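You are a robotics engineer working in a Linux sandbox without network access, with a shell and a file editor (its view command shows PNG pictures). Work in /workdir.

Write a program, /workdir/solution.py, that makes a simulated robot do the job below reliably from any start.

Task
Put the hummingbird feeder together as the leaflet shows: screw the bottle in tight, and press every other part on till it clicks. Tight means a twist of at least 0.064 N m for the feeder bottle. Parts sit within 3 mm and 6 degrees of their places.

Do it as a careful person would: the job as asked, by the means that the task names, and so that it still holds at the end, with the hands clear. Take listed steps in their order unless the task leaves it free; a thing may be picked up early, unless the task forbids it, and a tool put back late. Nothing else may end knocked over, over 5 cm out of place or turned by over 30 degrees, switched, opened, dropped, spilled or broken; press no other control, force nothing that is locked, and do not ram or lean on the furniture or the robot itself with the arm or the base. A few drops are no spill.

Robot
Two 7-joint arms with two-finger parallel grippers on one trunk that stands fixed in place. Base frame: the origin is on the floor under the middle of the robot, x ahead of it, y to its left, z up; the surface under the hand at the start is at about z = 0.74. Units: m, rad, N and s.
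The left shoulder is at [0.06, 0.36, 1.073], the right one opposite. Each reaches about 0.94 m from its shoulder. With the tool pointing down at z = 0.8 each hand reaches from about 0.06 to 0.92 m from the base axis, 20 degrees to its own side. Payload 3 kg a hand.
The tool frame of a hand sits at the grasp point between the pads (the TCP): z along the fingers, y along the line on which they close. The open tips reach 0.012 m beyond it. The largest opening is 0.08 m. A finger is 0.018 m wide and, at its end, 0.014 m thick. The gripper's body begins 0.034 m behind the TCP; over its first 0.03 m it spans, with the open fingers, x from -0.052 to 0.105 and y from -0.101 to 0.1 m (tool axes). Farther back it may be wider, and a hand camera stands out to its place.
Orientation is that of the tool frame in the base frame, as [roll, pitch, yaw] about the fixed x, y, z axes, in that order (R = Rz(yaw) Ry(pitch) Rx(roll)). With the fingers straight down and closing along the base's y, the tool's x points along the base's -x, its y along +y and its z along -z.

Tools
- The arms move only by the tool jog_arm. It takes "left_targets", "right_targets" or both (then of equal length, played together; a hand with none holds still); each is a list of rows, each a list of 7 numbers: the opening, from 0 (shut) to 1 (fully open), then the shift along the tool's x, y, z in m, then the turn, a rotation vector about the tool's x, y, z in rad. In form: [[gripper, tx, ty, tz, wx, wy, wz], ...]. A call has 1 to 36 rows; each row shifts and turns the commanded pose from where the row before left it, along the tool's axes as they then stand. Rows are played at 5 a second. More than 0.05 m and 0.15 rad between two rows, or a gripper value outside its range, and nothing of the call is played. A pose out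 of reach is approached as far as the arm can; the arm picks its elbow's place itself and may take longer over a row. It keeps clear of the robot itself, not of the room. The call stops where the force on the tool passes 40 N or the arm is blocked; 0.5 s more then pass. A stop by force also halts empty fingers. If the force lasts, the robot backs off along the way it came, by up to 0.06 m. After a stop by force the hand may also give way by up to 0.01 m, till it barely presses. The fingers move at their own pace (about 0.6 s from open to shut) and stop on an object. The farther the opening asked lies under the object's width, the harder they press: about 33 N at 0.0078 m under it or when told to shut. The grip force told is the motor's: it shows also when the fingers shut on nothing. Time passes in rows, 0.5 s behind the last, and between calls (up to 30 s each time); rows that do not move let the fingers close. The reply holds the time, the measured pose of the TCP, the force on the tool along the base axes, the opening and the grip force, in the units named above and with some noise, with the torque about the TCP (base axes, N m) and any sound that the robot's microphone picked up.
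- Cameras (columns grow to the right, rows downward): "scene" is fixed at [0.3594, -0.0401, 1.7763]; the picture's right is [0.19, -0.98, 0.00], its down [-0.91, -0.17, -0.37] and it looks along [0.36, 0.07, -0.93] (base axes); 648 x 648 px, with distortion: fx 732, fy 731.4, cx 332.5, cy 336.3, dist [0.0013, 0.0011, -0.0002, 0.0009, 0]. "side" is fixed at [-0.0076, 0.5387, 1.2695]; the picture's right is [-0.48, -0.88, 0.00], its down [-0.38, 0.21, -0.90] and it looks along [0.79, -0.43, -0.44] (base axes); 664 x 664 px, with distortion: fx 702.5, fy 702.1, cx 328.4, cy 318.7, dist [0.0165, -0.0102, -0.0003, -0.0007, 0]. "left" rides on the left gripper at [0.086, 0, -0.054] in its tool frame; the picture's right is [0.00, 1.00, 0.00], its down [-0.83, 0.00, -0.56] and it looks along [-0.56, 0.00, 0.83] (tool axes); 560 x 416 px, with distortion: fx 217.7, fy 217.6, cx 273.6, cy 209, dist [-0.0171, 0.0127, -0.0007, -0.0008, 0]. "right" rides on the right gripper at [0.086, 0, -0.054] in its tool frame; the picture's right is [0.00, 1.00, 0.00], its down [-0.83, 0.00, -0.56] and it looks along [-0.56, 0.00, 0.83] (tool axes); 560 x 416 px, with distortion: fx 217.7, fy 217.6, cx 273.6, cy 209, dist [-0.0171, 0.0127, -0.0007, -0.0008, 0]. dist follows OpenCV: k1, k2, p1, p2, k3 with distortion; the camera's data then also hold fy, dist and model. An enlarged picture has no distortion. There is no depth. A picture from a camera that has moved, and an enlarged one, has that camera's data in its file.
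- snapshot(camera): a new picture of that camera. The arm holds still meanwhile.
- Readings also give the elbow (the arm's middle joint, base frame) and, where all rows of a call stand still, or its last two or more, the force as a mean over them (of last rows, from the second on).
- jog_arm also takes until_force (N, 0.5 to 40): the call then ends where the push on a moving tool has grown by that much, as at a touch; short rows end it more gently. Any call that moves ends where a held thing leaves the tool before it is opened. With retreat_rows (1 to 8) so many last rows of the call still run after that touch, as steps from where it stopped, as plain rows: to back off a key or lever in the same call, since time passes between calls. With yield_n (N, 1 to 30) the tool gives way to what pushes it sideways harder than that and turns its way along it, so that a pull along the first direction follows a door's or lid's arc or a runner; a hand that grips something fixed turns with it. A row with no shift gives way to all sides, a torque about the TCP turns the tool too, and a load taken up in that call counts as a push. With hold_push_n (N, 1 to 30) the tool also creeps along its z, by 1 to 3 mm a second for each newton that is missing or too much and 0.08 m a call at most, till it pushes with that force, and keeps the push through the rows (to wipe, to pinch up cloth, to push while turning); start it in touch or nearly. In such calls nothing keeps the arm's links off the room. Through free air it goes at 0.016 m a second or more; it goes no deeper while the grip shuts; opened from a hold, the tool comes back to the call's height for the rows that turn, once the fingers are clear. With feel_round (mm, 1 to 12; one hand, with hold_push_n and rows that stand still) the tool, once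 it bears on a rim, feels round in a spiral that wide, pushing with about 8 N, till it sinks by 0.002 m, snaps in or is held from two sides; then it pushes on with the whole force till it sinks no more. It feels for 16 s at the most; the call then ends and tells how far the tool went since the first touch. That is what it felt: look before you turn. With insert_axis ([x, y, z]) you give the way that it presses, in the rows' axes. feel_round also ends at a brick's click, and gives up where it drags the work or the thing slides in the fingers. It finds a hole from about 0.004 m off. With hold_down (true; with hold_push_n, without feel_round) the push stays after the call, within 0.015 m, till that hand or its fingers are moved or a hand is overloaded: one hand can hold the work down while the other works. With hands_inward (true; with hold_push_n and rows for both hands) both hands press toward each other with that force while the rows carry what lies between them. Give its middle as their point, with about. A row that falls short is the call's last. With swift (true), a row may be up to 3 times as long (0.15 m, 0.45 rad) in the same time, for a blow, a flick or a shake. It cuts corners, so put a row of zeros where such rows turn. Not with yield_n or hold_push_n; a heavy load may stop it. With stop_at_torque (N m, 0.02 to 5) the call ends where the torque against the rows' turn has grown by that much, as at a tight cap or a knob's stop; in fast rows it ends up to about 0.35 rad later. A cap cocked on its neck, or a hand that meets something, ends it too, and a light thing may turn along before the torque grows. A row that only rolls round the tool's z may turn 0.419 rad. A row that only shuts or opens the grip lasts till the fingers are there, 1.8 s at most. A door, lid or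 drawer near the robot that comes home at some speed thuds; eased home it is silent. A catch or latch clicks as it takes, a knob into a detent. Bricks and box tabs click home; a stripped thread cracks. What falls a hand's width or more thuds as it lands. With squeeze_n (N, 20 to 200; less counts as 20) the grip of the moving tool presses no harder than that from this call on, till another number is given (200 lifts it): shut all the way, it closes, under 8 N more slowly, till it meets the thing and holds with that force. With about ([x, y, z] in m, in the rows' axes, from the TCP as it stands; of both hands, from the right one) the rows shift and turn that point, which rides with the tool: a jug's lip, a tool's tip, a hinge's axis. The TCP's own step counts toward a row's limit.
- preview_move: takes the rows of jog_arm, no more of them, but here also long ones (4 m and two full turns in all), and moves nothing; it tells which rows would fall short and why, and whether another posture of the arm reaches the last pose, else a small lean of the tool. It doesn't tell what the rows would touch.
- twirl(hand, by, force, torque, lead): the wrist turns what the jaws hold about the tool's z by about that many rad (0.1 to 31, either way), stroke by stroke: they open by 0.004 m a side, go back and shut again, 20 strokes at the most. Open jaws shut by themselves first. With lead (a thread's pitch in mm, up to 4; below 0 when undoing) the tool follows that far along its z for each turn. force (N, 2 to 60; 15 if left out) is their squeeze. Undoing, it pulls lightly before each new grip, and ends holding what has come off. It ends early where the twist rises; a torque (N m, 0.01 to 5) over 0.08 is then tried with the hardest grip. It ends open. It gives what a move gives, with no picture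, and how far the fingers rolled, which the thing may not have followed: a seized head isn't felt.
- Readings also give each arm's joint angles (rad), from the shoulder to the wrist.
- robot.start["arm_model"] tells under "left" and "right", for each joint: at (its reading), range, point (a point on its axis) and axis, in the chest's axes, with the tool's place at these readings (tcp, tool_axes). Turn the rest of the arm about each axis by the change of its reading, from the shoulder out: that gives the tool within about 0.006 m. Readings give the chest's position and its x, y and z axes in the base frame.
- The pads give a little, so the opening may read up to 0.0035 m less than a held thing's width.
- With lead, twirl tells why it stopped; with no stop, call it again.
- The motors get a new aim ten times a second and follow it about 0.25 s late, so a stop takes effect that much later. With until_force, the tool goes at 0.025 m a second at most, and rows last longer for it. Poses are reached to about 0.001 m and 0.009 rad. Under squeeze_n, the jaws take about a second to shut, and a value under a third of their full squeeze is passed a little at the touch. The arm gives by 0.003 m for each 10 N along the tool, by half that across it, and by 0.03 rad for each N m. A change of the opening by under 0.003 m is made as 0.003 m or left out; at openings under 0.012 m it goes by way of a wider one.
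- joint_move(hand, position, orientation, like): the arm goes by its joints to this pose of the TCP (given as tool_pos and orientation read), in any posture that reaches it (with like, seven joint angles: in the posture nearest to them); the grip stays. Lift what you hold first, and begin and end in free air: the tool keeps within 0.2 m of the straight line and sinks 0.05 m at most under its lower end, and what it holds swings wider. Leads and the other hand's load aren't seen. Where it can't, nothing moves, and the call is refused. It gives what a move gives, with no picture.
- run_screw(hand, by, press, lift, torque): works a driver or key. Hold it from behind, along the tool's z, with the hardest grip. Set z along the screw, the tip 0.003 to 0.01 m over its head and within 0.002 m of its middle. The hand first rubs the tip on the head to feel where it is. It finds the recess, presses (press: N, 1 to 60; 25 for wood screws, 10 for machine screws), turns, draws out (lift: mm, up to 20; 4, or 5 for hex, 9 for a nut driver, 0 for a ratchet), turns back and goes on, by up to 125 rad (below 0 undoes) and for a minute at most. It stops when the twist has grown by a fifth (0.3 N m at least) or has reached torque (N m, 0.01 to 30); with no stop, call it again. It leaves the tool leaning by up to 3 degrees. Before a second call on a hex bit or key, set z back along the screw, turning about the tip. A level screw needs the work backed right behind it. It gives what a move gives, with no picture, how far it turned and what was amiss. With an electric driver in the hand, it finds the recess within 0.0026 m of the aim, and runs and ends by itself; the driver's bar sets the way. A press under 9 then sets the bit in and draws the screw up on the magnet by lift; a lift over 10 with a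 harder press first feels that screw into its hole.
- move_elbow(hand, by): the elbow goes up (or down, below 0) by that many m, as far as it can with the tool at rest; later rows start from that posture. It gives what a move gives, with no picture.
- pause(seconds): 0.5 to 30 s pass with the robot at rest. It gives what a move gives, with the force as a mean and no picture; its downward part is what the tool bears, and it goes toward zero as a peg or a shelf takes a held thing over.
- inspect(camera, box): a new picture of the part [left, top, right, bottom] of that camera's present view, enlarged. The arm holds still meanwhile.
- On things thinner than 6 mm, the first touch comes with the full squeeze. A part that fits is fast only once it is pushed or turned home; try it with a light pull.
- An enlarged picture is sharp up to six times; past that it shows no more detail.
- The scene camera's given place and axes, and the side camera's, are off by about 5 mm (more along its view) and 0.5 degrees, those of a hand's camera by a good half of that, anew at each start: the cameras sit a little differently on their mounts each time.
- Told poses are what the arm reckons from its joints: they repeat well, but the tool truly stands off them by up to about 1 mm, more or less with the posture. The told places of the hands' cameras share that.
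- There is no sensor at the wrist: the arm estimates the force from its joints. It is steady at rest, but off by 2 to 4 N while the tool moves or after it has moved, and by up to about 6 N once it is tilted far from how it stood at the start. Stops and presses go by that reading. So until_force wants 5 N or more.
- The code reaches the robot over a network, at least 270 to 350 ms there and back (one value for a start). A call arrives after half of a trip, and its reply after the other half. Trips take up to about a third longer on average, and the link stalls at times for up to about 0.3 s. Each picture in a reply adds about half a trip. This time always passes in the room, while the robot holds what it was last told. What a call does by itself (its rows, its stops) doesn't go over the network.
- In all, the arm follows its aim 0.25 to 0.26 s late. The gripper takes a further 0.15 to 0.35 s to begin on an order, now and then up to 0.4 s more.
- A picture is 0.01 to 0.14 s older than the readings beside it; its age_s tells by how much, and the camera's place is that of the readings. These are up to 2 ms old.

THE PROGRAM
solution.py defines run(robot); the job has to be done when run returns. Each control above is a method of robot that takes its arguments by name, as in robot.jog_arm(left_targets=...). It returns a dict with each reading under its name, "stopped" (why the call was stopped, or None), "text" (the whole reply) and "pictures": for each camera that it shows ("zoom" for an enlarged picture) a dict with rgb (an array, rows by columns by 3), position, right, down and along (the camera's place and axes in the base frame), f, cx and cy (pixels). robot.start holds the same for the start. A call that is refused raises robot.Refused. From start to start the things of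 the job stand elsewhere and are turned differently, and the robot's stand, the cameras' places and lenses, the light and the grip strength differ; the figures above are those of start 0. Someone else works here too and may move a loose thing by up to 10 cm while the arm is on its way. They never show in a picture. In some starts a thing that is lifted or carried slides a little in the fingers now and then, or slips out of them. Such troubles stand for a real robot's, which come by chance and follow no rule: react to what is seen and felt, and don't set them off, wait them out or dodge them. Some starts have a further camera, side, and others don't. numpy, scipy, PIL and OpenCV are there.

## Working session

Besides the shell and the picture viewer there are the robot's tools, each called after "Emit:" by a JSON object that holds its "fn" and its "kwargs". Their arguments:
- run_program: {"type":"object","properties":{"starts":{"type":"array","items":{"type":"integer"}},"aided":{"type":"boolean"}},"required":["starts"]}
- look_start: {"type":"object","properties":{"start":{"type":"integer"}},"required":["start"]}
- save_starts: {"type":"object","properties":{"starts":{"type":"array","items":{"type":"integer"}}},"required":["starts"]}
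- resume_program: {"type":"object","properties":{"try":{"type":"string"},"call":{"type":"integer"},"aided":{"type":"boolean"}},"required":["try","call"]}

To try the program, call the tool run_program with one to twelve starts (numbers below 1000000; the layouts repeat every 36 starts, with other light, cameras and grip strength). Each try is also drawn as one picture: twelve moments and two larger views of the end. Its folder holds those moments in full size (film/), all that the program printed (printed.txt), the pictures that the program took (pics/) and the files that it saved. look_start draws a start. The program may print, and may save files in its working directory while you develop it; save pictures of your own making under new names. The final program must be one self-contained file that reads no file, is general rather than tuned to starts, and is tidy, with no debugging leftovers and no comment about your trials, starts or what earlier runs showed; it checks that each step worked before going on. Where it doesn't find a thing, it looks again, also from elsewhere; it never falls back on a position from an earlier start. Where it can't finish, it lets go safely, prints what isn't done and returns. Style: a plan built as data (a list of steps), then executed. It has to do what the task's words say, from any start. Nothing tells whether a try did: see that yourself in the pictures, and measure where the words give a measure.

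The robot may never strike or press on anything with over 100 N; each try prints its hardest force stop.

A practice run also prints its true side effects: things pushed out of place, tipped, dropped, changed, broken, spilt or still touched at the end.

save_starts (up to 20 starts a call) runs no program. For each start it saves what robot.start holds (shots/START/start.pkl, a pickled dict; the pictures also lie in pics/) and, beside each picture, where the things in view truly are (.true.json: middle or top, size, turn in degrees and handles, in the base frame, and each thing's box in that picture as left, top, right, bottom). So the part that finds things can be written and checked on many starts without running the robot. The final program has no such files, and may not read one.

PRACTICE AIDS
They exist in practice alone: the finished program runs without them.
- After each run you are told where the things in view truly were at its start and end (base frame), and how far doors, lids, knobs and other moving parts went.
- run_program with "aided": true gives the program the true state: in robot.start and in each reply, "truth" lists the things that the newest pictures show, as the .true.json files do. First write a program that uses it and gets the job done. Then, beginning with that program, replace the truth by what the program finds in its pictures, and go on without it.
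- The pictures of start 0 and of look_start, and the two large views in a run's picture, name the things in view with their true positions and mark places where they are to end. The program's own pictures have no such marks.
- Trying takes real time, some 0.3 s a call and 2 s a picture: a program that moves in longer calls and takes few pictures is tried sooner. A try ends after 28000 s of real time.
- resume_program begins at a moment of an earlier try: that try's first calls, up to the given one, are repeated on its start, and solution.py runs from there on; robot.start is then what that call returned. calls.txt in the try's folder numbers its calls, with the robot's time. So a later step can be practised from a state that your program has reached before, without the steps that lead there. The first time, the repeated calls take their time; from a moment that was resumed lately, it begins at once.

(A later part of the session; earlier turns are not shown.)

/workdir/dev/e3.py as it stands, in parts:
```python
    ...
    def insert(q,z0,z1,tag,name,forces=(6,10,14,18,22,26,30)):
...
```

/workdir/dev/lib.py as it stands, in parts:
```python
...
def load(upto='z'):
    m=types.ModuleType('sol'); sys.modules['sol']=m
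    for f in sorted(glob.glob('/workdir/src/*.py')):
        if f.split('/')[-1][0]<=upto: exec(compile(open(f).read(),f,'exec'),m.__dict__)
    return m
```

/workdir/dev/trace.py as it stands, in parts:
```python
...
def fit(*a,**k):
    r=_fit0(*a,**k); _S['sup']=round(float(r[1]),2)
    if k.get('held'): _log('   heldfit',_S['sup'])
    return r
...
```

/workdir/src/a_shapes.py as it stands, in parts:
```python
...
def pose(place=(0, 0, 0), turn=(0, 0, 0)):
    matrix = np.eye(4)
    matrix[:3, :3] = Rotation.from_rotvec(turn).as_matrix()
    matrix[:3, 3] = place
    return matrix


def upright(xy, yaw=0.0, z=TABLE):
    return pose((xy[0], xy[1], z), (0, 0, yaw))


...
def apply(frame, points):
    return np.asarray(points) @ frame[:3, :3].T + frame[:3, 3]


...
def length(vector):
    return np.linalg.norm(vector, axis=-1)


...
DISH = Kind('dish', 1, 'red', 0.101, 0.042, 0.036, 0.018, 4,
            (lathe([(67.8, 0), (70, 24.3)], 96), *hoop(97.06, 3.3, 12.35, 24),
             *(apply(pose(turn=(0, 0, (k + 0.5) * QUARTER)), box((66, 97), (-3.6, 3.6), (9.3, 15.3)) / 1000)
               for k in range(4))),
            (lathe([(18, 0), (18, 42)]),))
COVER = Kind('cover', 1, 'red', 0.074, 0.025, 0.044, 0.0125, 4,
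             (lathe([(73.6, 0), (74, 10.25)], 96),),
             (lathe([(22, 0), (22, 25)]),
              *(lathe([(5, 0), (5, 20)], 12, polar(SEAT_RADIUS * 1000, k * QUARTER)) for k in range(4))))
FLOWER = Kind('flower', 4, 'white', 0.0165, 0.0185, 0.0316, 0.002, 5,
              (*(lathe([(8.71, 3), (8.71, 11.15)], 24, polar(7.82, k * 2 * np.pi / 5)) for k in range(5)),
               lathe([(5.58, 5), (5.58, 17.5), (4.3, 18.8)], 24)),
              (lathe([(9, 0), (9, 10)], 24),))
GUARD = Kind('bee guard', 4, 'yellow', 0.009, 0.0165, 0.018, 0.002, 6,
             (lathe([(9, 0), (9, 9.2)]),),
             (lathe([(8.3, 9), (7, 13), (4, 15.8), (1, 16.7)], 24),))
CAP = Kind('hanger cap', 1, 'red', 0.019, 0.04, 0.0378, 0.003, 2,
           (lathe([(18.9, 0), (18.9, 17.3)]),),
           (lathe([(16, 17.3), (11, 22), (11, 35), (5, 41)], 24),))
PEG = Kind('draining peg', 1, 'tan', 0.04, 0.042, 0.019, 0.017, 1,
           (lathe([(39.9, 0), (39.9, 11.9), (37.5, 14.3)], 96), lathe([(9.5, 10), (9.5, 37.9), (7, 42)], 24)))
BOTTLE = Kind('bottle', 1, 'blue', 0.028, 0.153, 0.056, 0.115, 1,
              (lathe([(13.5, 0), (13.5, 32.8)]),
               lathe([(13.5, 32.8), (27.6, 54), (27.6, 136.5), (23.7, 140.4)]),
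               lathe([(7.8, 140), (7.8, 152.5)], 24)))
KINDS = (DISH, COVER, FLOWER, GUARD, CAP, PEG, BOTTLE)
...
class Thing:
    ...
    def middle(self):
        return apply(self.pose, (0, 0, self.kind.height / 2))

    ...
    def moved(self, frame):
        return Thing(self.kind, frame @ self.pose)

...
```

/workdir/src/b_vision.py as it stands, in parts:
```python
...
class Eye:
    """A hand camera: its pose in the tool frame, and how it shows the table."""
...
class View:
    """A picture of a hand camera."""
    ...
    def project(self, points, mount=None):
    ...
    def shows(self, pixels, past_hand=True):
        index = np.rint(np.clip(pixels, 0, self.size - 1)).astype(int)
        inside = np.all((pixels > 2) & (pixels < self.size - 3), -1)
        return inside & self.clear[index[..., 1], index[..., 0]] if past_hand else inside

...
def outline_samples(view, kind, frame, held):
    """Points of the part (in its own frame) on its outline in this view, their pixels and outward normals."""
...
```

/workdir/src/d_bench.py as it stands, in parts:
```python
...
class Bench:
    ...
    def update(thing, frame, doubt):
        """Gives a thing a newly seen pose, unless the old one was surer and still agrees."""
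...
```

```bash
cd /workdir && cut -c1-260 runs/014_start1/printed.txt | head -150
```

```text
[6s #3] ['stopped', 'text', 'taken', 'truth', 'pictures'] taken
[29s #14]  search []
[29s #14]    dish [0.737 0.078] 4
[29s #14]    cover [0.744 0.404] 4
[29s #14]    bottle [ 0.701 -0.343] 4
[29s #14]    hanger cap [ 0.627 -0.281] 4
[29s #14]    flower [ 0.582 -0.048] 4
[29s #14]    flower [0.582 0.278] 4
[29s #14]    flower [0.56  0.075] 4
[29s #14]    flower [0.56  0.478] 3
[29s #14]    bee guard [ 0.63  -0.228] 4
[29s #14]    bee guard [ 0.57  -0.175] 4
[29s #14]    bee guard [ 0.725 -0.075] 4
[29s #14]    bee guard [0.522 0.115] 5
[29s #14]    draining peg [ 0.773 -0.177] 3
done: find the parts
[60s #29]  site [0.63 0.01] dish [0.7375 0.0754]
[60s #29]  pick left flower [ 0.5825 -0.0475]
[100s #48]   saw flower [ 0.5855 -0.0508] yaw -19.8 0.96 err=[ 2.5 -0.8] z=[0.74, 0.758] tilt=0
[111s #53]   holds 0.0307 at [ 0.7603 -0.0312 14.0245] lean 0 spin 0.79
[115s #55]   touch from [ 0.3  0.1 24.2]
[119s #56]    jog left {'until_force': 6} [0.6806, 0.2494, 0.7547] f [-0.4, -0.2, 0.9] tz 0.08 gap 0.0298 stopped in row 14 (left hand): the force on the tool changed by as much as was asked; the commanded  
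[119s #56]   touched at [0.1 0.  0.7]
[122s #58]  put flower [0.68 0.25]
[122s #58]  pick left flower [0.5625 0.0775]
[125s #61]   saw flower [0.5641 0.0723] yaw 17.1 0.96 err=[ 1.1 -1.7] z=[0.74, 0.758] tilt=0
[136s #66]   holds 0.0307 at [ 0.2321  0.0018 14.0814] lean 0 spin 0.67
[139s #68]   touch from [ 1.  -0.5 24.7]
[143s #69]    jog left {'until_force': 6} [0.6002, 0.1895, 0.7549] f [-0.2, -0.2, 0.8] tz -0.06 gap 0.0307 stopped in row 16 (left hand): the force on the tool changed by as much as was asked; the commanded  
[143s #69]   touched at [-0.  -0.4  0.8]
[147s #71]  put flower [0.6  0.19]
[147s #71]  pick left dish [0.7375 0.0754]
[150s #74]   saw dish [0.7384 0.076 ] yaw 1.6 0.99 err=[0.4 1. ] z=[0.74, 0.782] tilt=0
[160s #79]   holds 0.0355 at [-0.2401  0.0754 31.0011] lean 0 spin 0.65
[163s #81]   touch from [ 0.7 -0.3 24.6]
[167s #82]    jog left {'until_force': 6} [0.631, 0.0099, 0.771] f [0.1, -1.1, 0.5] tz -0.06 gap 0.0355 stopped in row 16 (left hand): the force on the tool changed by as much as was asked; the commanded  
[167s #82]   touched at [ 1.2 -0.3 -0. ]
[170s #84]  put dish [0.63 0.01]
done: set the dish where both hands can work
[170s #84]  pick left cover [0.7467 0.4023]
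[175s #87]   saw cover [0.7468 0.4021] yaw 20.9 1.0 err=[0.8 0.1] z=[0.74, 0.765] tilt=0
[184s #92]   holds 0.0432 at [-0.1503  0.0198 24.4449] lean 0 spin 0.31
[189s #95]    heldfit 0.85
[189s #95]   in hand: shift [ 0.3 -0.1 -0.4] turn [-0.   0.2 -0. ] err=[0.9 0.3] z=[0.808, 0.835] tilt=0
[189s #95]   saw dish [0.6311 0.01  ] yaw 1.6 0.95 err=[0.1 0. ] z=[0.74, 0.782] tilt=0
[193s #97]   touch from [-0.3 -0.  27.9]
[197s #98]    jog left {'until_force': 6} [0.6317, 0.0103, 0.785] f [0.3, -0.8, 0.9] tz 0.0 gap 0.0432 stopped in row 15 (left hand): the force on the tool changed by as much as was asked; the commanded  
[197s #98]   touched at [0.4 0.2 4. ]
[199s #99]    jog left {'hold_push_n': 10} [0.6317, 0.0098, 0.7849] f [-0.8, 1.5, 8.4] tz -0.06 gap 0.0432  
[201s #100]    jog left {'hold_push_n': 18} [0.6322, 0.0094, 0.7849] f [-2.9, 2.6, 17.5] tz 0.01 gap 0.0432  
[203s #101]    jog left {'hold_push_n': 25} [0.6322, 0.0095, 0.7835] f [-6.0, 4.9, 24.0] tz 0.11 gap 0.0432  ['heard: snap']
[207s #104]   saw dish [0.6318 0.0098] yaw 1.6 0.66 err=[-0.2  0.8] z=[0.74, 0.782] tilt=0
confirm cover 0.84 [ 0.0003 -0.0003  0.0043] -1.2
done: press the cover on
[207s #104]  pick left flower [0.68 0.25]
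[212s #107]   saw flower [0.6799 0.2497] yaw 29.2 0.96 err=[ 0.9 -1.3] z=[0.74, 0.758] tilt=0
[222s #112]   holds 0.0307 at [-0.1181 -0.0504 15.0268] lean 0 spin -0.11
[226s #115]    heldfit 0.89
[226s #115]   in hand: shift [ 0.8 -0.5 -2.5] turn [ 0.1 -1.4  1. ] err=[1.  0.5] z=[0.807, 0.826] tilt=0
[226s #115]   saw dish [0.632  0.0098] yaw -15.1 0.6 err=[-0.   0.8] z=[0.74, 0.782] tilt=0
setback (press flower 1 on): the seat of the flower is out of reach
[232s #118]   touch from [ 0.7  0.  24.6]
[236s #119]    jog left {'until_force': 6} [0.7218, 0.189, 0.7557] f [-0.1, -0.3, 0.7] tz 0.13 gap 0.0307 stopped in row 15 (left hand): the force on the tool changed by as much as was asked; the commanded  
[236s #119]   touched at [ 0.8 -0.9  3.2]
[239s #121]  put flower [0.72 0.19]
[239s #121]  pick left flower [0.6  0.19]
[242s #124]   saw flower [0.6    0.1893] yaw -41.5 0.97 err=[ 2.  -0.7] z=[0.74, 0.758] tilt=0
[252s #129]   holds 0.0307 at [ 0.583  -0.0156 14.1839] lean 0 spin 0.68
[255s #132]    heldfit 0.92
[255s #132]   in hand: shift [ 0.3 -0.  -1.5] turn [-0.  -0.8 -0.3] err=[ 2.3 -0.1] z=[0.806, 0.825] tilt=0
[255s #132]   saw dish [0.632 0.009] yaw 2.0 0.63 err=[-0.  0.] z=[0.74, 0.782] tilt=0
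[259s #134]   touch from [ 0.7 -0.3 12.7]
[262s #135]    jog left {'until_force': 6} [0.6843, 0.0115, 0.7819] f [-1.1, -0.3, 0.0] tz 0.27 gap 0.0307 stopped in row 8 (left hand): the force on the tool changed by as much as was asked; the commanded p ['heard: snap']
[262s #135]   touched at [0.8 0.4 2.2]
[266s #138]   saw dish [0.6323 0.009 ] yaw 4.0 0.66 err=[ 0.3 -0. ] z=[0.74, 0.782] tilt=0
confirm flower 0.88 [ 0.0007 -0.0017  0.0027] -3.4
done: press flower 1 on
[266s #138]  pick left flower [0.585 0.28 ]
[271s #141]   saw flower [0.5866 0.2807] yaw -15.2 0.84 err=[1.6 1.7] z=[0.74, 0.758] tilt=0
[281s #146]   holds 0.0307 at [ 1.0392 -0.0143 14.3306] lean 0 spin 0.98
[285s #149]    heldfit 0.83
[285s #149]   in hand: shift [ 1.  -0.3 -2.5] turn [ 0.  -1.6  0.5] err=[ 0.5 -0. ] z=[0.807, 0.825] tilt=0
[285s #149]   saw dish [0.6326 0.0089] yaw 2.0 0.75 err=[ 0.6 -0.1] z=[0.74, 0.782] tilt=0
[289s #151]   touch from [ 0.2 -0.2 13. ]
[292s #152]    jog left {'until_force': 6} [0.6324, 0.0582, 0.7834] f [0.6, 0.1, 3.5] tz 0.1 gap 0.0307 stopped in row 8 (left hand): the force on the tool changed by as much as was asked; the commanded p 
[292s #152]   touched at [-0.2  0.5  4.7]
[294s #153]    jog left {'hold_push_n': 10} [0.633, 0.0577, 0.7828] f [-1.2, 0.9, 9.9] tz 0.12 gap 0.0307  
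[296s #154]    jog left {'hold_push_n': 18} [0.633, 0.0577, 0.782] f [-4.0, 2.4, 18.2] tz 0.16 gap 0.0307  ['heard: snap']
[300s #157]   saw dish [0.6326 0.0096] yaw 2.3 0.73 err=[ 0.6 -0.4] z=[0.74, 0.782] tilt=0
confirm flower 0.99 [-0.      0.0005  0.0046] 0.3
done: press flower 2 on
[300s #157]  pick left flower [0.72 0.19]
[305s #160]   saw flower [0.7205 0.1891] yaw -10.7 0.8 err=[ 0.5 -0.9] z=[0.74, 0.758] tilt=0
[314s #165]   holds 0.0307 at [-0.2646 -0.0341 13.9182] lean 0 spin -0.09
[319s #168]    heldfit 0.82
[319s #168]   in hand: shift [ 0.5  0.2 -1.8] turn [-0.  -1.9 -3. ] err=[1.  0.9] z=[0.807, 0.825] tilt=0
[319s #168]   saw dish [0.6326 0.0107] yaw 2.1 0.79 err=[0.6 0.7] z=[0.74, 0.782] tilt=0
[323s #170]   touch from [ 0.1 -0.4 12.8]
[325s #171]    jog left {'until_force': 6} [0.5837, 0.0088, 0.7884] f [1.5, -0.7, 0.1] tz 0.16 gap 0.0307 stopped in row 5 (left hand): the force on the tool changed by as much as was asked; the commanded p 
[325s #171]   touched at [ 0.9 -0.1  9.3]
[327s #172]    jog left {'hold_push_n': 10} [0.5838, 0.0087, 0.7883] f [-0.3, 2.1, 9.9] tz 0.16 gap 0.0307  
[330s #173]    jog left {'hold_push_n': 12, 'feel_round': 4} [0.5827, 0.0079, 0.7818] f [1.4, 0.5, 0.4] tz -0.04 gap 0.0307 stopped in row 6 (left hand): it sank and bears again, or is held from two sides; the commanded pose ['the left tool went since the firs
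[333s #176]   saw dish [0.6316 0.0097] yaw 2.5 0.77 err=[0.6 0.7] z=[0.74, 0.782] tilt=0
confirm flower 0.99 [-0.0003 -0.      0.0045] -3.3
done: press flower 3 on
[333s #176]  pick left flower [0.56   0.4775]
[339s #179]   saw flower [0.5666 0.4764] yaw 48.6 0.99 err=[2.6 1.4] z=[0.74, 0.758] tilt=0
[350s #184]   holds 0.0307 at [-0.7043  0.0133 14.4516] lean 0 spin 1.09
[355s #187]    heldfit 0.86
[355s #187]   in hand: shift [ 1.9 -0.6 -2. ] turn [ 0.  -1.3  1.8] err=[ 0.  -0.3] z=[0.804, 0.823] tilt=0
[355s #187]   saw dish [0.6308 0.0092] yaw 2.7 0.59 err=[-0.2  0.2] z=[0.74, 0.782] tilt=0
[360s #189]   touch from [ 0.  -0.6 12.6]
[362s #190]    jog left {'until_force': 6} [0.6336, -0.0434, 0.7882] f [0.1, 0.3, 0.9] tz 0.24 gap 0.0307 stopped in row 6 (left hand): the force on the tool changed by as much as was asked; the commanded p 
[362s #190]   touched at [-0.3 -0.7  8.8]
[364s #191]    jog left {'hold_push_n': 10} [0.6341, -0.0432, 0.783] f [-2.7, 1.9, 10.0] tz 0.02 gap 0.0307  
[366s #192]    jog left {'hold_push_n': 18} [0.6346, -0.0435, 0.7819] f [-5.2, 3.4, 17.8] tz 0.04 gap 0.0307  ['heard: snap']
[371s #195]   saw dish [0.6318 0.0087] yaw 3.2 0.72 err=[-0.2 -0.3] z=[0.74, 0.782] tilt=0
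confirm flower 0.98 [-0.0007  0.0007  0.0039] 0.8
done: press flower 4 on
[371s #195]  pick right bee guard [ 0.73  -0.075]
[371s #196]    preview right hand would fall short: row 11, 12, 13, 14, 15 (row 11: the arm would meet the other arm; short by 0.032 m and 0.035 rad; no clear posture reaches the last pose from here; it does with the tool turned by [0.506, 0.14, 0.0] ra
[371s #197]    preview right hand would fall short: row 13, 14, 15 (row 13: the arm would meet the other arm; short by 0.014 m and 0.017 rad; no clear posture reaches the last pose from here; it does with the tool turned by [0.524, 0.0, 0.0] rad about t
[371s #198]    preview right hand would fall short: row 19, 20, 21, 23, 24 (row 19: the arm would meet the other arm; short by 0.017 m and 0.07 rad; no clear posture reaches the last pose from here; it does with the tool turned by [0.524, 0.0, 0.0] rad 
[371s #199]    preview right hand would fall short: row 21, 22, 23, 25, 26 (row 21: the arm would meet the other arm; short by 0.023 m and 0.105 rad; no clear posture reaches the last pose from here; it does with the tool turned by [0.454, -0.262, 0.0] 
[371s #200]    preview right hand would fall short: row 11, 12, 13, 14, 15 (row 11: the arm would meet the other arm; short by 0.036 m and 0.017 rad; no clear posture reaches the last pose from here)
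[371s #201]    preview right hand would fall short: row 17, 18, 19, 20 (row 17: the arm would meet the other arm; short by 0.009 m and 0.035 rad; no clear posture reaches the last pose from here; it does with the tool turned by [0.506, -0.14, 0.0] rad a
setback (press bee guard 1 on): no way to grip the bee guard
[376s #202]  pick right bee guard [ 0.73  -0.075]
[376s #203]    preview right hand would fall short: row 13, 14, 15, 17 (row 13: the arm would meet the other arm; short by 0.016 m and 0.017 rad; no clear posture reaches the last pose from here; it does with the tool turned by [0.454, -0.262, 0.0] rad 
[376s #204]    preview right hand would fall short: row 13, 14, 15, 17 (row 13: the arm would meet the other arm; short by 0.015 m and 0.017 rad; no clear posture reaches the last pose from here; it does with the tool turned by [0.367, -0.367, 0.0] rad 
[376s #205]    preview right hand would fall short: row 19, 20, 21, 22, 23, 24 (row 19: the arm would meet the other arm; short by 0.018 m and 0.07 rad; no clear posture reaches the last pose from here; it does with the tool turned by [0.367, -0.367, 0.
[376s #206]    preview right hand would fall short: row 21, 22, 23, 24, 25, 26 (row 21: the arm would meet the other arm; short by 0.023 m and 0.105 rad; no clear posture reaches the last pose from here; it does with the tool turned by [0.227, -0.122, 0
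[376s #207]    preview right hand would fall short: row 13, 14, 15, 17 (row 13: the arm would meet the other arm; short by 0.015 m and 0.0 rad; no clear posture reaches the last pose from here)
[376s #208]    preview right hand would fall short: row 17, 18, 19, 20, 21, 22 (row 17: the arm would meet the other arm; short by 0.01 m and 0.035 rad; no clear posture reaches the last pose from here; it does with the tool turned by [0.506, -0.14, 0.0
setback (press bee guard 1 on): no way to grip the bee guard
[380s #209]  pick right bee guard [ 0.73  -0.075]
[380s #210]    preview right hand would fall short: row 13, 14, 15, 16, 17 (row 13: the arm would meet the other arm; short by 0.02 m and 0.017 rad; no clear posture reaches the last pose from here; it does with the tool turned by [0.227, -0.14, 0.0] ra
[380s #211]    preview right hand would fall short: row 13, 14, 15, 16, 17 (row 13: the arm would meet the other arm; short by 0.02 m and 0.035 rad; no clear posture reaches the last pose from here; it does with the tool turned by [0.367, -0.367, 0.0] r
[380s #212]    preview right hand would fall short: row 19, 20, 21, 22, 23, 24 (row 19: the arm would meet the other arm; short by 0.025 m and 0.105 rad; no clear posture reaches the last pose from here; it does with the tool turned by [0.367, -0.367, 0
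[380s #213]    preview right hand would fall short: row 20, 21, 22, 23, 24, 25, 26 (row 20: the arm would meet the other arm; short by 0.003 m and 0.017 rad; no clear posture reaches the last pose from here; it does with the tool turned by [0.227, -0.12
[380s #214]    preview right hand would fall short: row 13, 14, 15, 16, 17 (row 13: the arm would meet the other arm; short by 0.02 m and 0.017 rad; no clear posture reaches the last pose from here)
[380s #215]    preview right hand would fall short: row 17, 18, 19, 20, 21, 22 (row 17: the arm would meet the other arm; short by 0.01 m and 0.035 rad; no clear posture reaches the last pose from here; it does with the tool turned by [0.244, -0.07, 0.0
setback (press bee guard 1 on): no way to grip the bee guard
[385s #216]  pick right bee guard [ 0.73  -0.075]
[385s #217]    preview right hand would fall short: row 13, 14, 15 (row 13: the arm would meet the other arm; short by 0.039 m and 0.035 rad; no clear posture reaches the last pose from here; it does with the tool turned by [0.227, -0.14, 0.0] rad about
[385s #218]    preview right hand would fall short: row 13, 14, 15 (row 13: the arm would meet the other arm; short by 0.039 m and 0.052 rad; no clear posture reaches the last pose from here; it does with the tool turned by [0.192, -0.192, 0.0] rad abou
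[385s #219]    preview right hand would fall short: row 18, 19, 20, 21, 22 (row 18: the arm would meet the other arm; short by 0.008 m and 0.035 rad; no clear posture reaches the last pose from here; it does with the tool turned by [0.192, -0.192, 0.0] 
[385s #220]    preview right hand would fall short: row 20, 21, 22, 23, 24 (row 20: the arm would meet the other arm; short by 0.021 m and 0.105 rad; no clear posture reaches the last pose from here; it does with the tool turned by [0.227, -0.122, 0.0] 
[385s #221]    preview right hand would fall short: row 13, 14, 15 (row 13: the arm would meet the other arm; short by 0.04 m and 0.017 rad; no clear posture reaches the last pose from here; it does with the tool turned by [0.244, -0.07, 0.0] rad about 
[385s #222]    preview right hand would fall short: row 17, 18, 19, 20 (row 17: the arm would meet the other arm; short by 0.028 m and 0.105 rad; no clear posture reaches the last pose from here; it does with the tool turned by [0.227, 0.122, 0.0] rad a
```

View /workdir/runs/014_start1/film.png

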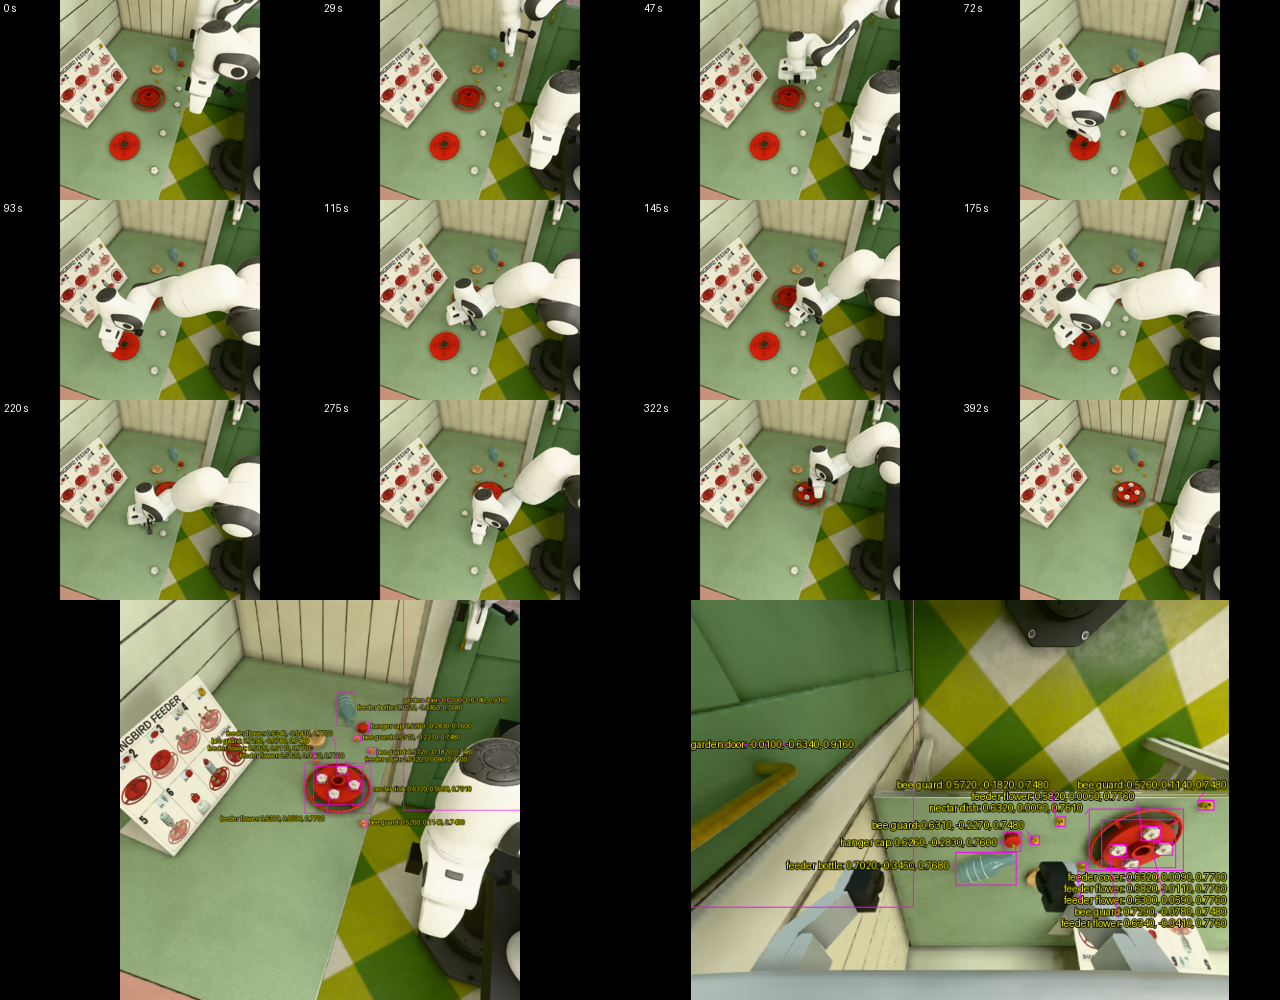

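```bash
cd /workdir && cat dev/lib.py; cat > dev/ov.py <<'E'
"""python3 dev/ov.py run n1 n2 ... : overlay of the model (at truth poses) on stored views"""
import sys,pickle; sys.path.insert(0,'/workdir/dev')
from lib import load
globals().update(load('f'))
NAME={'nectar dish':DISH,'feeder cover':COVER,'feeder flower':FLOWER,'bee guard':GUARD,'hanger cap':CAP,'draining peg':PEG,'feeder bottle':BOTTLE}
def views(run):
    import glob
    V=pickle.load(open(glob.glob(f'/workdir/runs/{run}*/views.pkl')[0],'rb')); return {v['n']:v for v in V}
KIND={k.name:k for k in KINDS}
def mk(v):
    pic=dict(v['pic']); pic['rgb']=cv2.imdecode(pic['rgb'],1)
    load_=Thing(KIND[v['load'][0]],v['load'][1]) if v['load'] else None
    w=View(pic,Eye(v['mount'],v['table']),v['tool'],v['gap'],load_); w.raw=pic['rgb']; w.load=load_; return w
def draw(w,things,S=3,crop=None):
    im=cv2.resize(w.raw,None,fx=S,fy=S,interpolation=cv2.INTER_CUBIC)
    for t,c in things:
        try: p,px,n=outline_samples(w,t.kind,t.pose,True)
        except Exception as e: continue
        for q in px: cv2.circle(im,tuple(np.rint((q+.5)*S-.5).astype(int)),1,c,-1)
    if crop is not None: im=im[crop[1]*S:crop[3]*S,crop[0]*S:crop[2]*S]
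    return im[...,::-1]
def truths(v):
    out=[]
    for t in v['truth'] or []:
        if t['name'] in NAME and t['tilt']<10: out.append(Thing(NAME[t['name']],upright(t['centre'],np.radians(t['yaw']),t['foot_top_z'][0])))
    return out
if __name__=='__main__':
    V=views(sys.argv[1]); ims=[]
    for n in sys.argv[2:]:
        v=V[int(n)]; w=mk(v); th=[(t,(0,0,255)) for t in truths(v)]
        if w.load: th.append((w.load.moved(w.tool),(255,0,255)))
        ims.append(draw(w,th,3,(130,20,430,300)))
    while len(ims)%2: ims.append(ims[0]*0)
    cv2.imwrite('/tmp/ov.png',np.vstack([np.hstack(ims[i:i+2]) for i in range(0,len(ims),2)]))
E
python3 dev/ov.py 014 104 115 157 187
```

```text
import glob,sys,types
def load(upto='z'):
    m=types.ModuleType('sol'); sys.modules['sol']=m
    for f in sorted(glob.glob('/workdir/src/*.py')):
        if f.split('/')[-1][0]<=upto: exec(compile(open(f).read(),f,'exec'),m.__dict__)
    return mTraceback (most recent call last):
  File "/workdir/dev/ov.py", line 4, in <module>
    globals().update(load('f'))
    ~~~~~~~~~~~~~~~~^^^^^^^^^^^
TypeError: 'module' object is not iterable
```

View /tmp/ov.png

```text
The path /tmp/ov.png does not exist. Please provide a valid path.
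```

```bash
cd /workdir && sed -i "s/globals().update(load('f'))/globals().update({k:v for k,v in load('f').__dict__.items() if not k.startswith('__')})/" dev/ov.py && python3 dev/ov.py 014 104 115 157 187
```

```text
(no output)
```

View /tmp/ov.png

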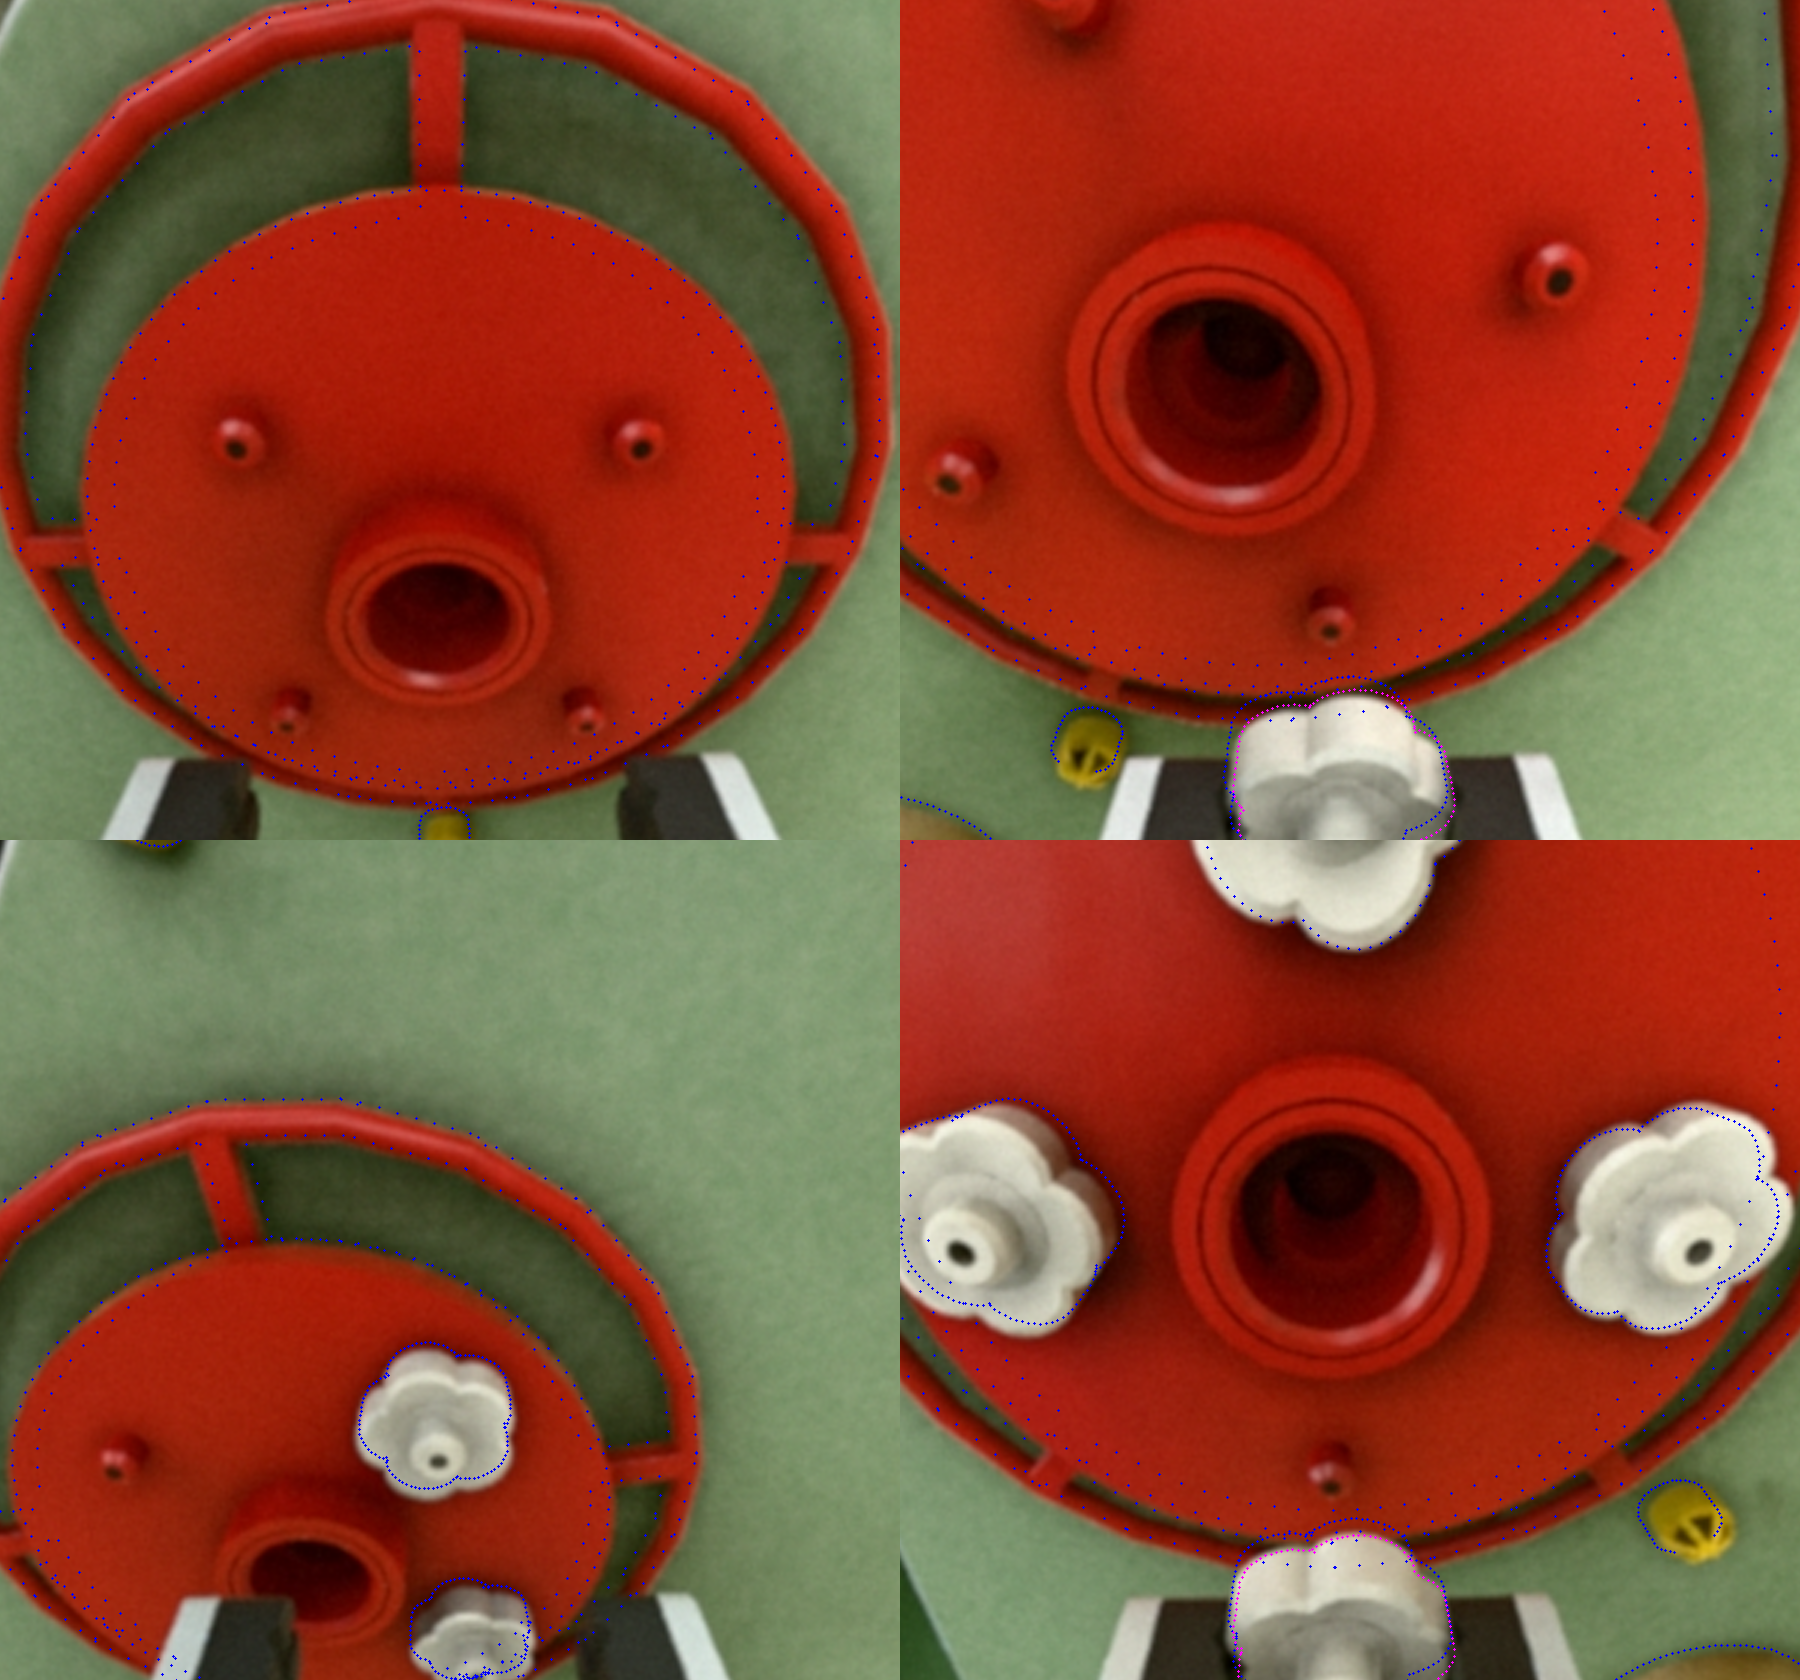

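```bash
cd /workdir && cat > dev/t_cal.py <<'E'
import sys; sys.path.insert(0,'/workdir/dev')
from ov import *
np.set_printoptions(precision=2,suppress=True,linewidth=200)
V=views(sys.argv[1])
nom={}
for n,v in V.items():
    nom.setdefault(v['hand'],v['mount'])
    d=np.linalg.inv(nom[v['hand']])@v['mount']
    pic=v['pic']; cam=pose(pic['position']); cam[:3,:3]=np.c_[pic['right'],pic['down'],pic['along']]
    e=cam[:3,3]-apply(v['tool'],nom[v['hand']][:3,3])
    w=mk(v); out=[]
    for t in truths(v):
        if length(t.middle-w.origin)<0.22 and w.shows(w.project(t.middle[None]))[0] and t.kind in (DISH,COVER,FLOWER,PEG):
            f,s=fit([w],t,(0.003,0.003,0.005,0.002,0.002,0.1))
            if s>.5: out.append(f"{t.kind.name}@{t.pose[2,3]:.3f} {s:.2f} {(f-t.pose)[:3,3]*1e3}")
    print(n,v['hand'],'z',v['tool'][2,3].round(3),'told-off',e*1e3,'cal',d[:3,3]*1e3,Rotation.from_matrix(d[:3,:3]).as_rotvec()*1e3,out)
E
python3 dev/t_cal.py 014
```

```text
3 left z 1.05 told-off [-0.19 -0.21  0.05] cal [ 0.  0. -0.] [-0.  0. -0.] []
5 left z 1.05 told-off [-0.44 -0.22 -0.1 ] cal [ 0.  0. -0.] [-0.  0. -0.] []
7 left z 1.05 told-off [-0.95 -0.09  0.15] cal [ 0.  0. -0.] [-0.  0. -0.] []
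10 right z 1.051 told-off [-0.25  0.34  0.3 ] cal [0. 0. 0.] [ 0. -0. -0.] []
12 right z 1.05 told-off [-0.2   0.08 -0.1 ] cal [0. 0. 0.] [ 0. -0. -0.] []
14 right z 1.051 told-off [ 0.12 -0.18 -0.15] cal [0. 0. 0.] [ 0. -0. -0.] []
17 right z 0.87 told-off [-0.08 -0.38  0.16] cal [0. 0. 0.] [ 0. -0. -0.] ['dish@0.740 0.98 [ 3.7   1.16 -2.13]', 'flower@0.740 0.99 [ 1.13 -1.02 -8.73]']
20 right z 0.91 told-off [ 0.08 -0.19 -0.17] cal [0. 0. 0.] [ 0. -0. -0.] []
23 right z 0.87 told-off [ 0.72  0.62 -0.06] cal [0. 0. 0.] [ 0. -0. -0.] ['dish@0.740 0.91 [-4.56  2.36 -2.39]']
26 right z 0.9 told-off [-0.18  0.93 -0.07] cal [0. 0. 0.] [ 0. -0. -0.] ['dish@0.740 0.85 [-3.18 -3.18 -2.06]']
29 right z 0.861 told-off [ 0.47  0.23 -0.32] cal [0. 0. 0.] [ 0. -0. -0.] ['dish@0.740 0.97 [ 0.12  4.67 -2.03]', 'flower@0.740 0.76 [ -3.89   9.42 -10.75]']
33 left z 0.87 told-off [-1.35 -0.3   0.33] cal [ 0.  0. -0.] [-0.  0. -0.] ['cover@0.740 0.87 [ 0.21 -4.52  3.21]']
36 left z 0.911 told-off [ 0.01 -0.06 -0.05] cal [ 0.  0. -0.] [-0.  0. -0.] []
39 left z 0.87 told-off [ 0.2  -1.55  0.17] cal [ 0.  0. -0.] [-0.  0. -0.] ['cover@0.740 1.00 [-1.07  4.88  3.43]']
42 left z 0.899 told-off [-0.23 -1.9   0.2 ] cal [ 0.  0. -0.] [-0.  0. -0.] ['cover@0.740 1.00 [4.44 3.26 3.19]']
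45 left z 0.861 told-off [-0.3  -0.1  -0.07] cal [ 0.  0. -0.] [-0.  0. -0.] ['cover@0.740 1.00 [-4.36 -0.35  3.62]']
48 left z 0.812 told-off [ 0.14 -0.1   0.16] cal [-0.74  3.53  3.71] [0.52 4.56 2.91] ['flower@0.740 0.99 [ 1.04 -0.39  2.97]', 'flower@0.740 0.85 [-0.73 -0.33  3.35]']
61 left z 0.814 told-off [ 0.25 -1.02 -0.37] cal [-0.74  3.53  3.71] [0.52 4.56 2.91] ['flower@0.740 0.97 [ 0.25 -0.47  2.95]']
74 left z 0.86 told-off [ 0.15 -0.61 -0.12] cal [-0.74  3.53  3.71] [0.52 4.56 2.91] ['dish@0.740 0.98 [0.53 0.89 3.2 ]']
87 left z 0.857 told-off [-0.09 -0.4   0.13] cal [-0.74  3.53  3.71] [0.52 4.56 2.91] ['cover@0.740 1.00 [0.82 0.05 2.36]']
95 left z 0.836 told-off [ 0.35 -0.73 -0.07] cal [-0.74  3.53  3.71] [0.52 4.56 2.91] []
104 left z 0.832 told-off [ 0.65 -0.86  0.17] cal [-0.74  3.53  3.71] [0.52 4.56 2.91] ['dish@0.740 0.68 [-0.09  0.66  2.94]', 'cover@0.757 0.72 [-0.17  0.67  3.41]']
107 left z 0.814 told-off [ 0.17 -1.02 -0.11] cal [-0.74  3.53  3.71] [0.52 4.56 2.91] ['flower@0.740 0.98 [-0.01 -0.17  2.86]', 'flower@0.740 0.99 [ 0.65 -0.72  2.92]', 'flower@0.740 0.94 [-0.87 -0.64  2.64]']
115 left z 0.823 told-off [-0.06 -0.52  0.03] cal [-0.74  3.53  3.71] [0.52 4.56 2.91] ['dish@0.740 0.63 [0.26 0.62 2.85]', 'cover@0.757 0.76 [0.22 0.53 3.09]']
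124 left z 0.814 told-off [ 0.33 -0.37 -0.2 ] cal [-0.74  3.53  3.71] [0.52 4.56 2.91] ['flower@0.740 0.98 [ 0.79 -0.24  2.71]', 'flower@0.740 0.95 [-0.82  0.36  3.21]']
132 left z 0.821 told-off [-0.23 -0.11  0.24] cal [-0.74  3.53  3.71] [0.52 4.56 2.91] ['dish@0.740 0.65 [0.09 0.12 2.74]', 'cover@0.757 0.85 [ 0.4  -0.02  2.97]']
138 left z 0.842 told-off [-0.41 -0.18 -0.11] cal [-0.74  3.53  3.71] [0.52 4.56 2.91] ['dish@0.740 0.70 [0.45 0.13 3.06]', 'cover@0.757 0.87 [ 0.61 -0.04  3.34]', 'flower@0.767 0.89 [1.57 0.85 2.62]']
141 left z 0.814 told-off [-0.09 -0.3  -0.07] cal [-0.74  3.53  3.71] [0.52 4.56 2.91] ['flower@0.740 0.99 [0.24 1.05 2.71]']
149 left z 0.822 told-off [ 0.27 -0.64 -0.06] cal [-0.74  3.53  3.71] [0.52 4.56 2.91] ['dish@0.740 0.80 [0.78 0.25 2.65]', 'flower@0.740 0.93 [-0.85  1.53  3.37]']
157 left z 0.834 told-off [ 0.1  -0.79  0.19] cal [-0.74  3.53  3.71] [0.52 4.56 2.91] ['dish@0.740 0.75 [ 0.71 -0.1   2.67]', 'cover@0.757 0.71 [0.73 0.45 4.47]', 'flower@0.740 1.00 [-0.5   1.63  3.12]', 'flower@0.767 0.95 [-0.06  1.45  4.4 ]', 'flower@0.767 0.99 [-0.57  0.65  4.78]']
160 left z 0.814 told-off [ 0.11 -1.36 -0.13] cal [-0.74  3.53  3.71] [0.52 4.56 2.91] ['flower@0.740 0.98 [-0.02  0.52  2.94]']
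168 left z 0.821 told-off [-0.61  0.19  0.23] cal [-0.74  3.53  3.71] [0.52 4.56 2.91] []
176 left z 0.842 told-off [-0.4  -0.02  0.02] cal [-0.74  3.53  3.71] [0.52 4.56 2.91] ['dish@0.740 0.81 [0.35 0.8  2.9 ]', 'cover@0.757 0.69 [0.04 0.62 3.65]', 'flower@0.767 0.98 [-0.29  0.42  4.74]', 'flower@0.767 0.81 [1.33 2.39 3.25]']
179 left z 0.812 told-off [-0.31 -0.18  0.1 ] cal [-0.74  3.53  3.71] [0.52 4.56 2.91] ['flower@0.740 0.98 [1.38 0.95 2.37]']
187 left z 0.819 told-off [ 0.09 -1.29 -0.  ] cal [-0.74  3.53  3.71] [0.52 4.56 2.91] ['dish@0.740 0.63 [-0.14 -0.03  2.76]', 'cover@0.757 0.75 [-0.35 -0.13  3.12]', 'flower@0.767 0.83 [-0.44 -0.25  3.69]', 'flower@0.767 0.95 [-0.77  1.24  4.01]']
195 left z 0.833 told-off [ 0.32 -1.46  0.02] cal [-0.74  3.53  3.71] [0.52 4.56 2.91] ['dish@0.740 0.72 [-0.17 -0.37  2.85]', 'cover@0.757 0.85 [-0.29 -0.41  3.14]', 'flower@0.767 0.85 [-0.86 -0.16  3.1 ]', 'flower@0.767 0.94 [-0.79  0.38  4.22]', 'flower@0.767 1.00 [-1.05 -0.56  5.33]', 'flower@0.767 0.99 [-0.23  0.3   4.36]']
```

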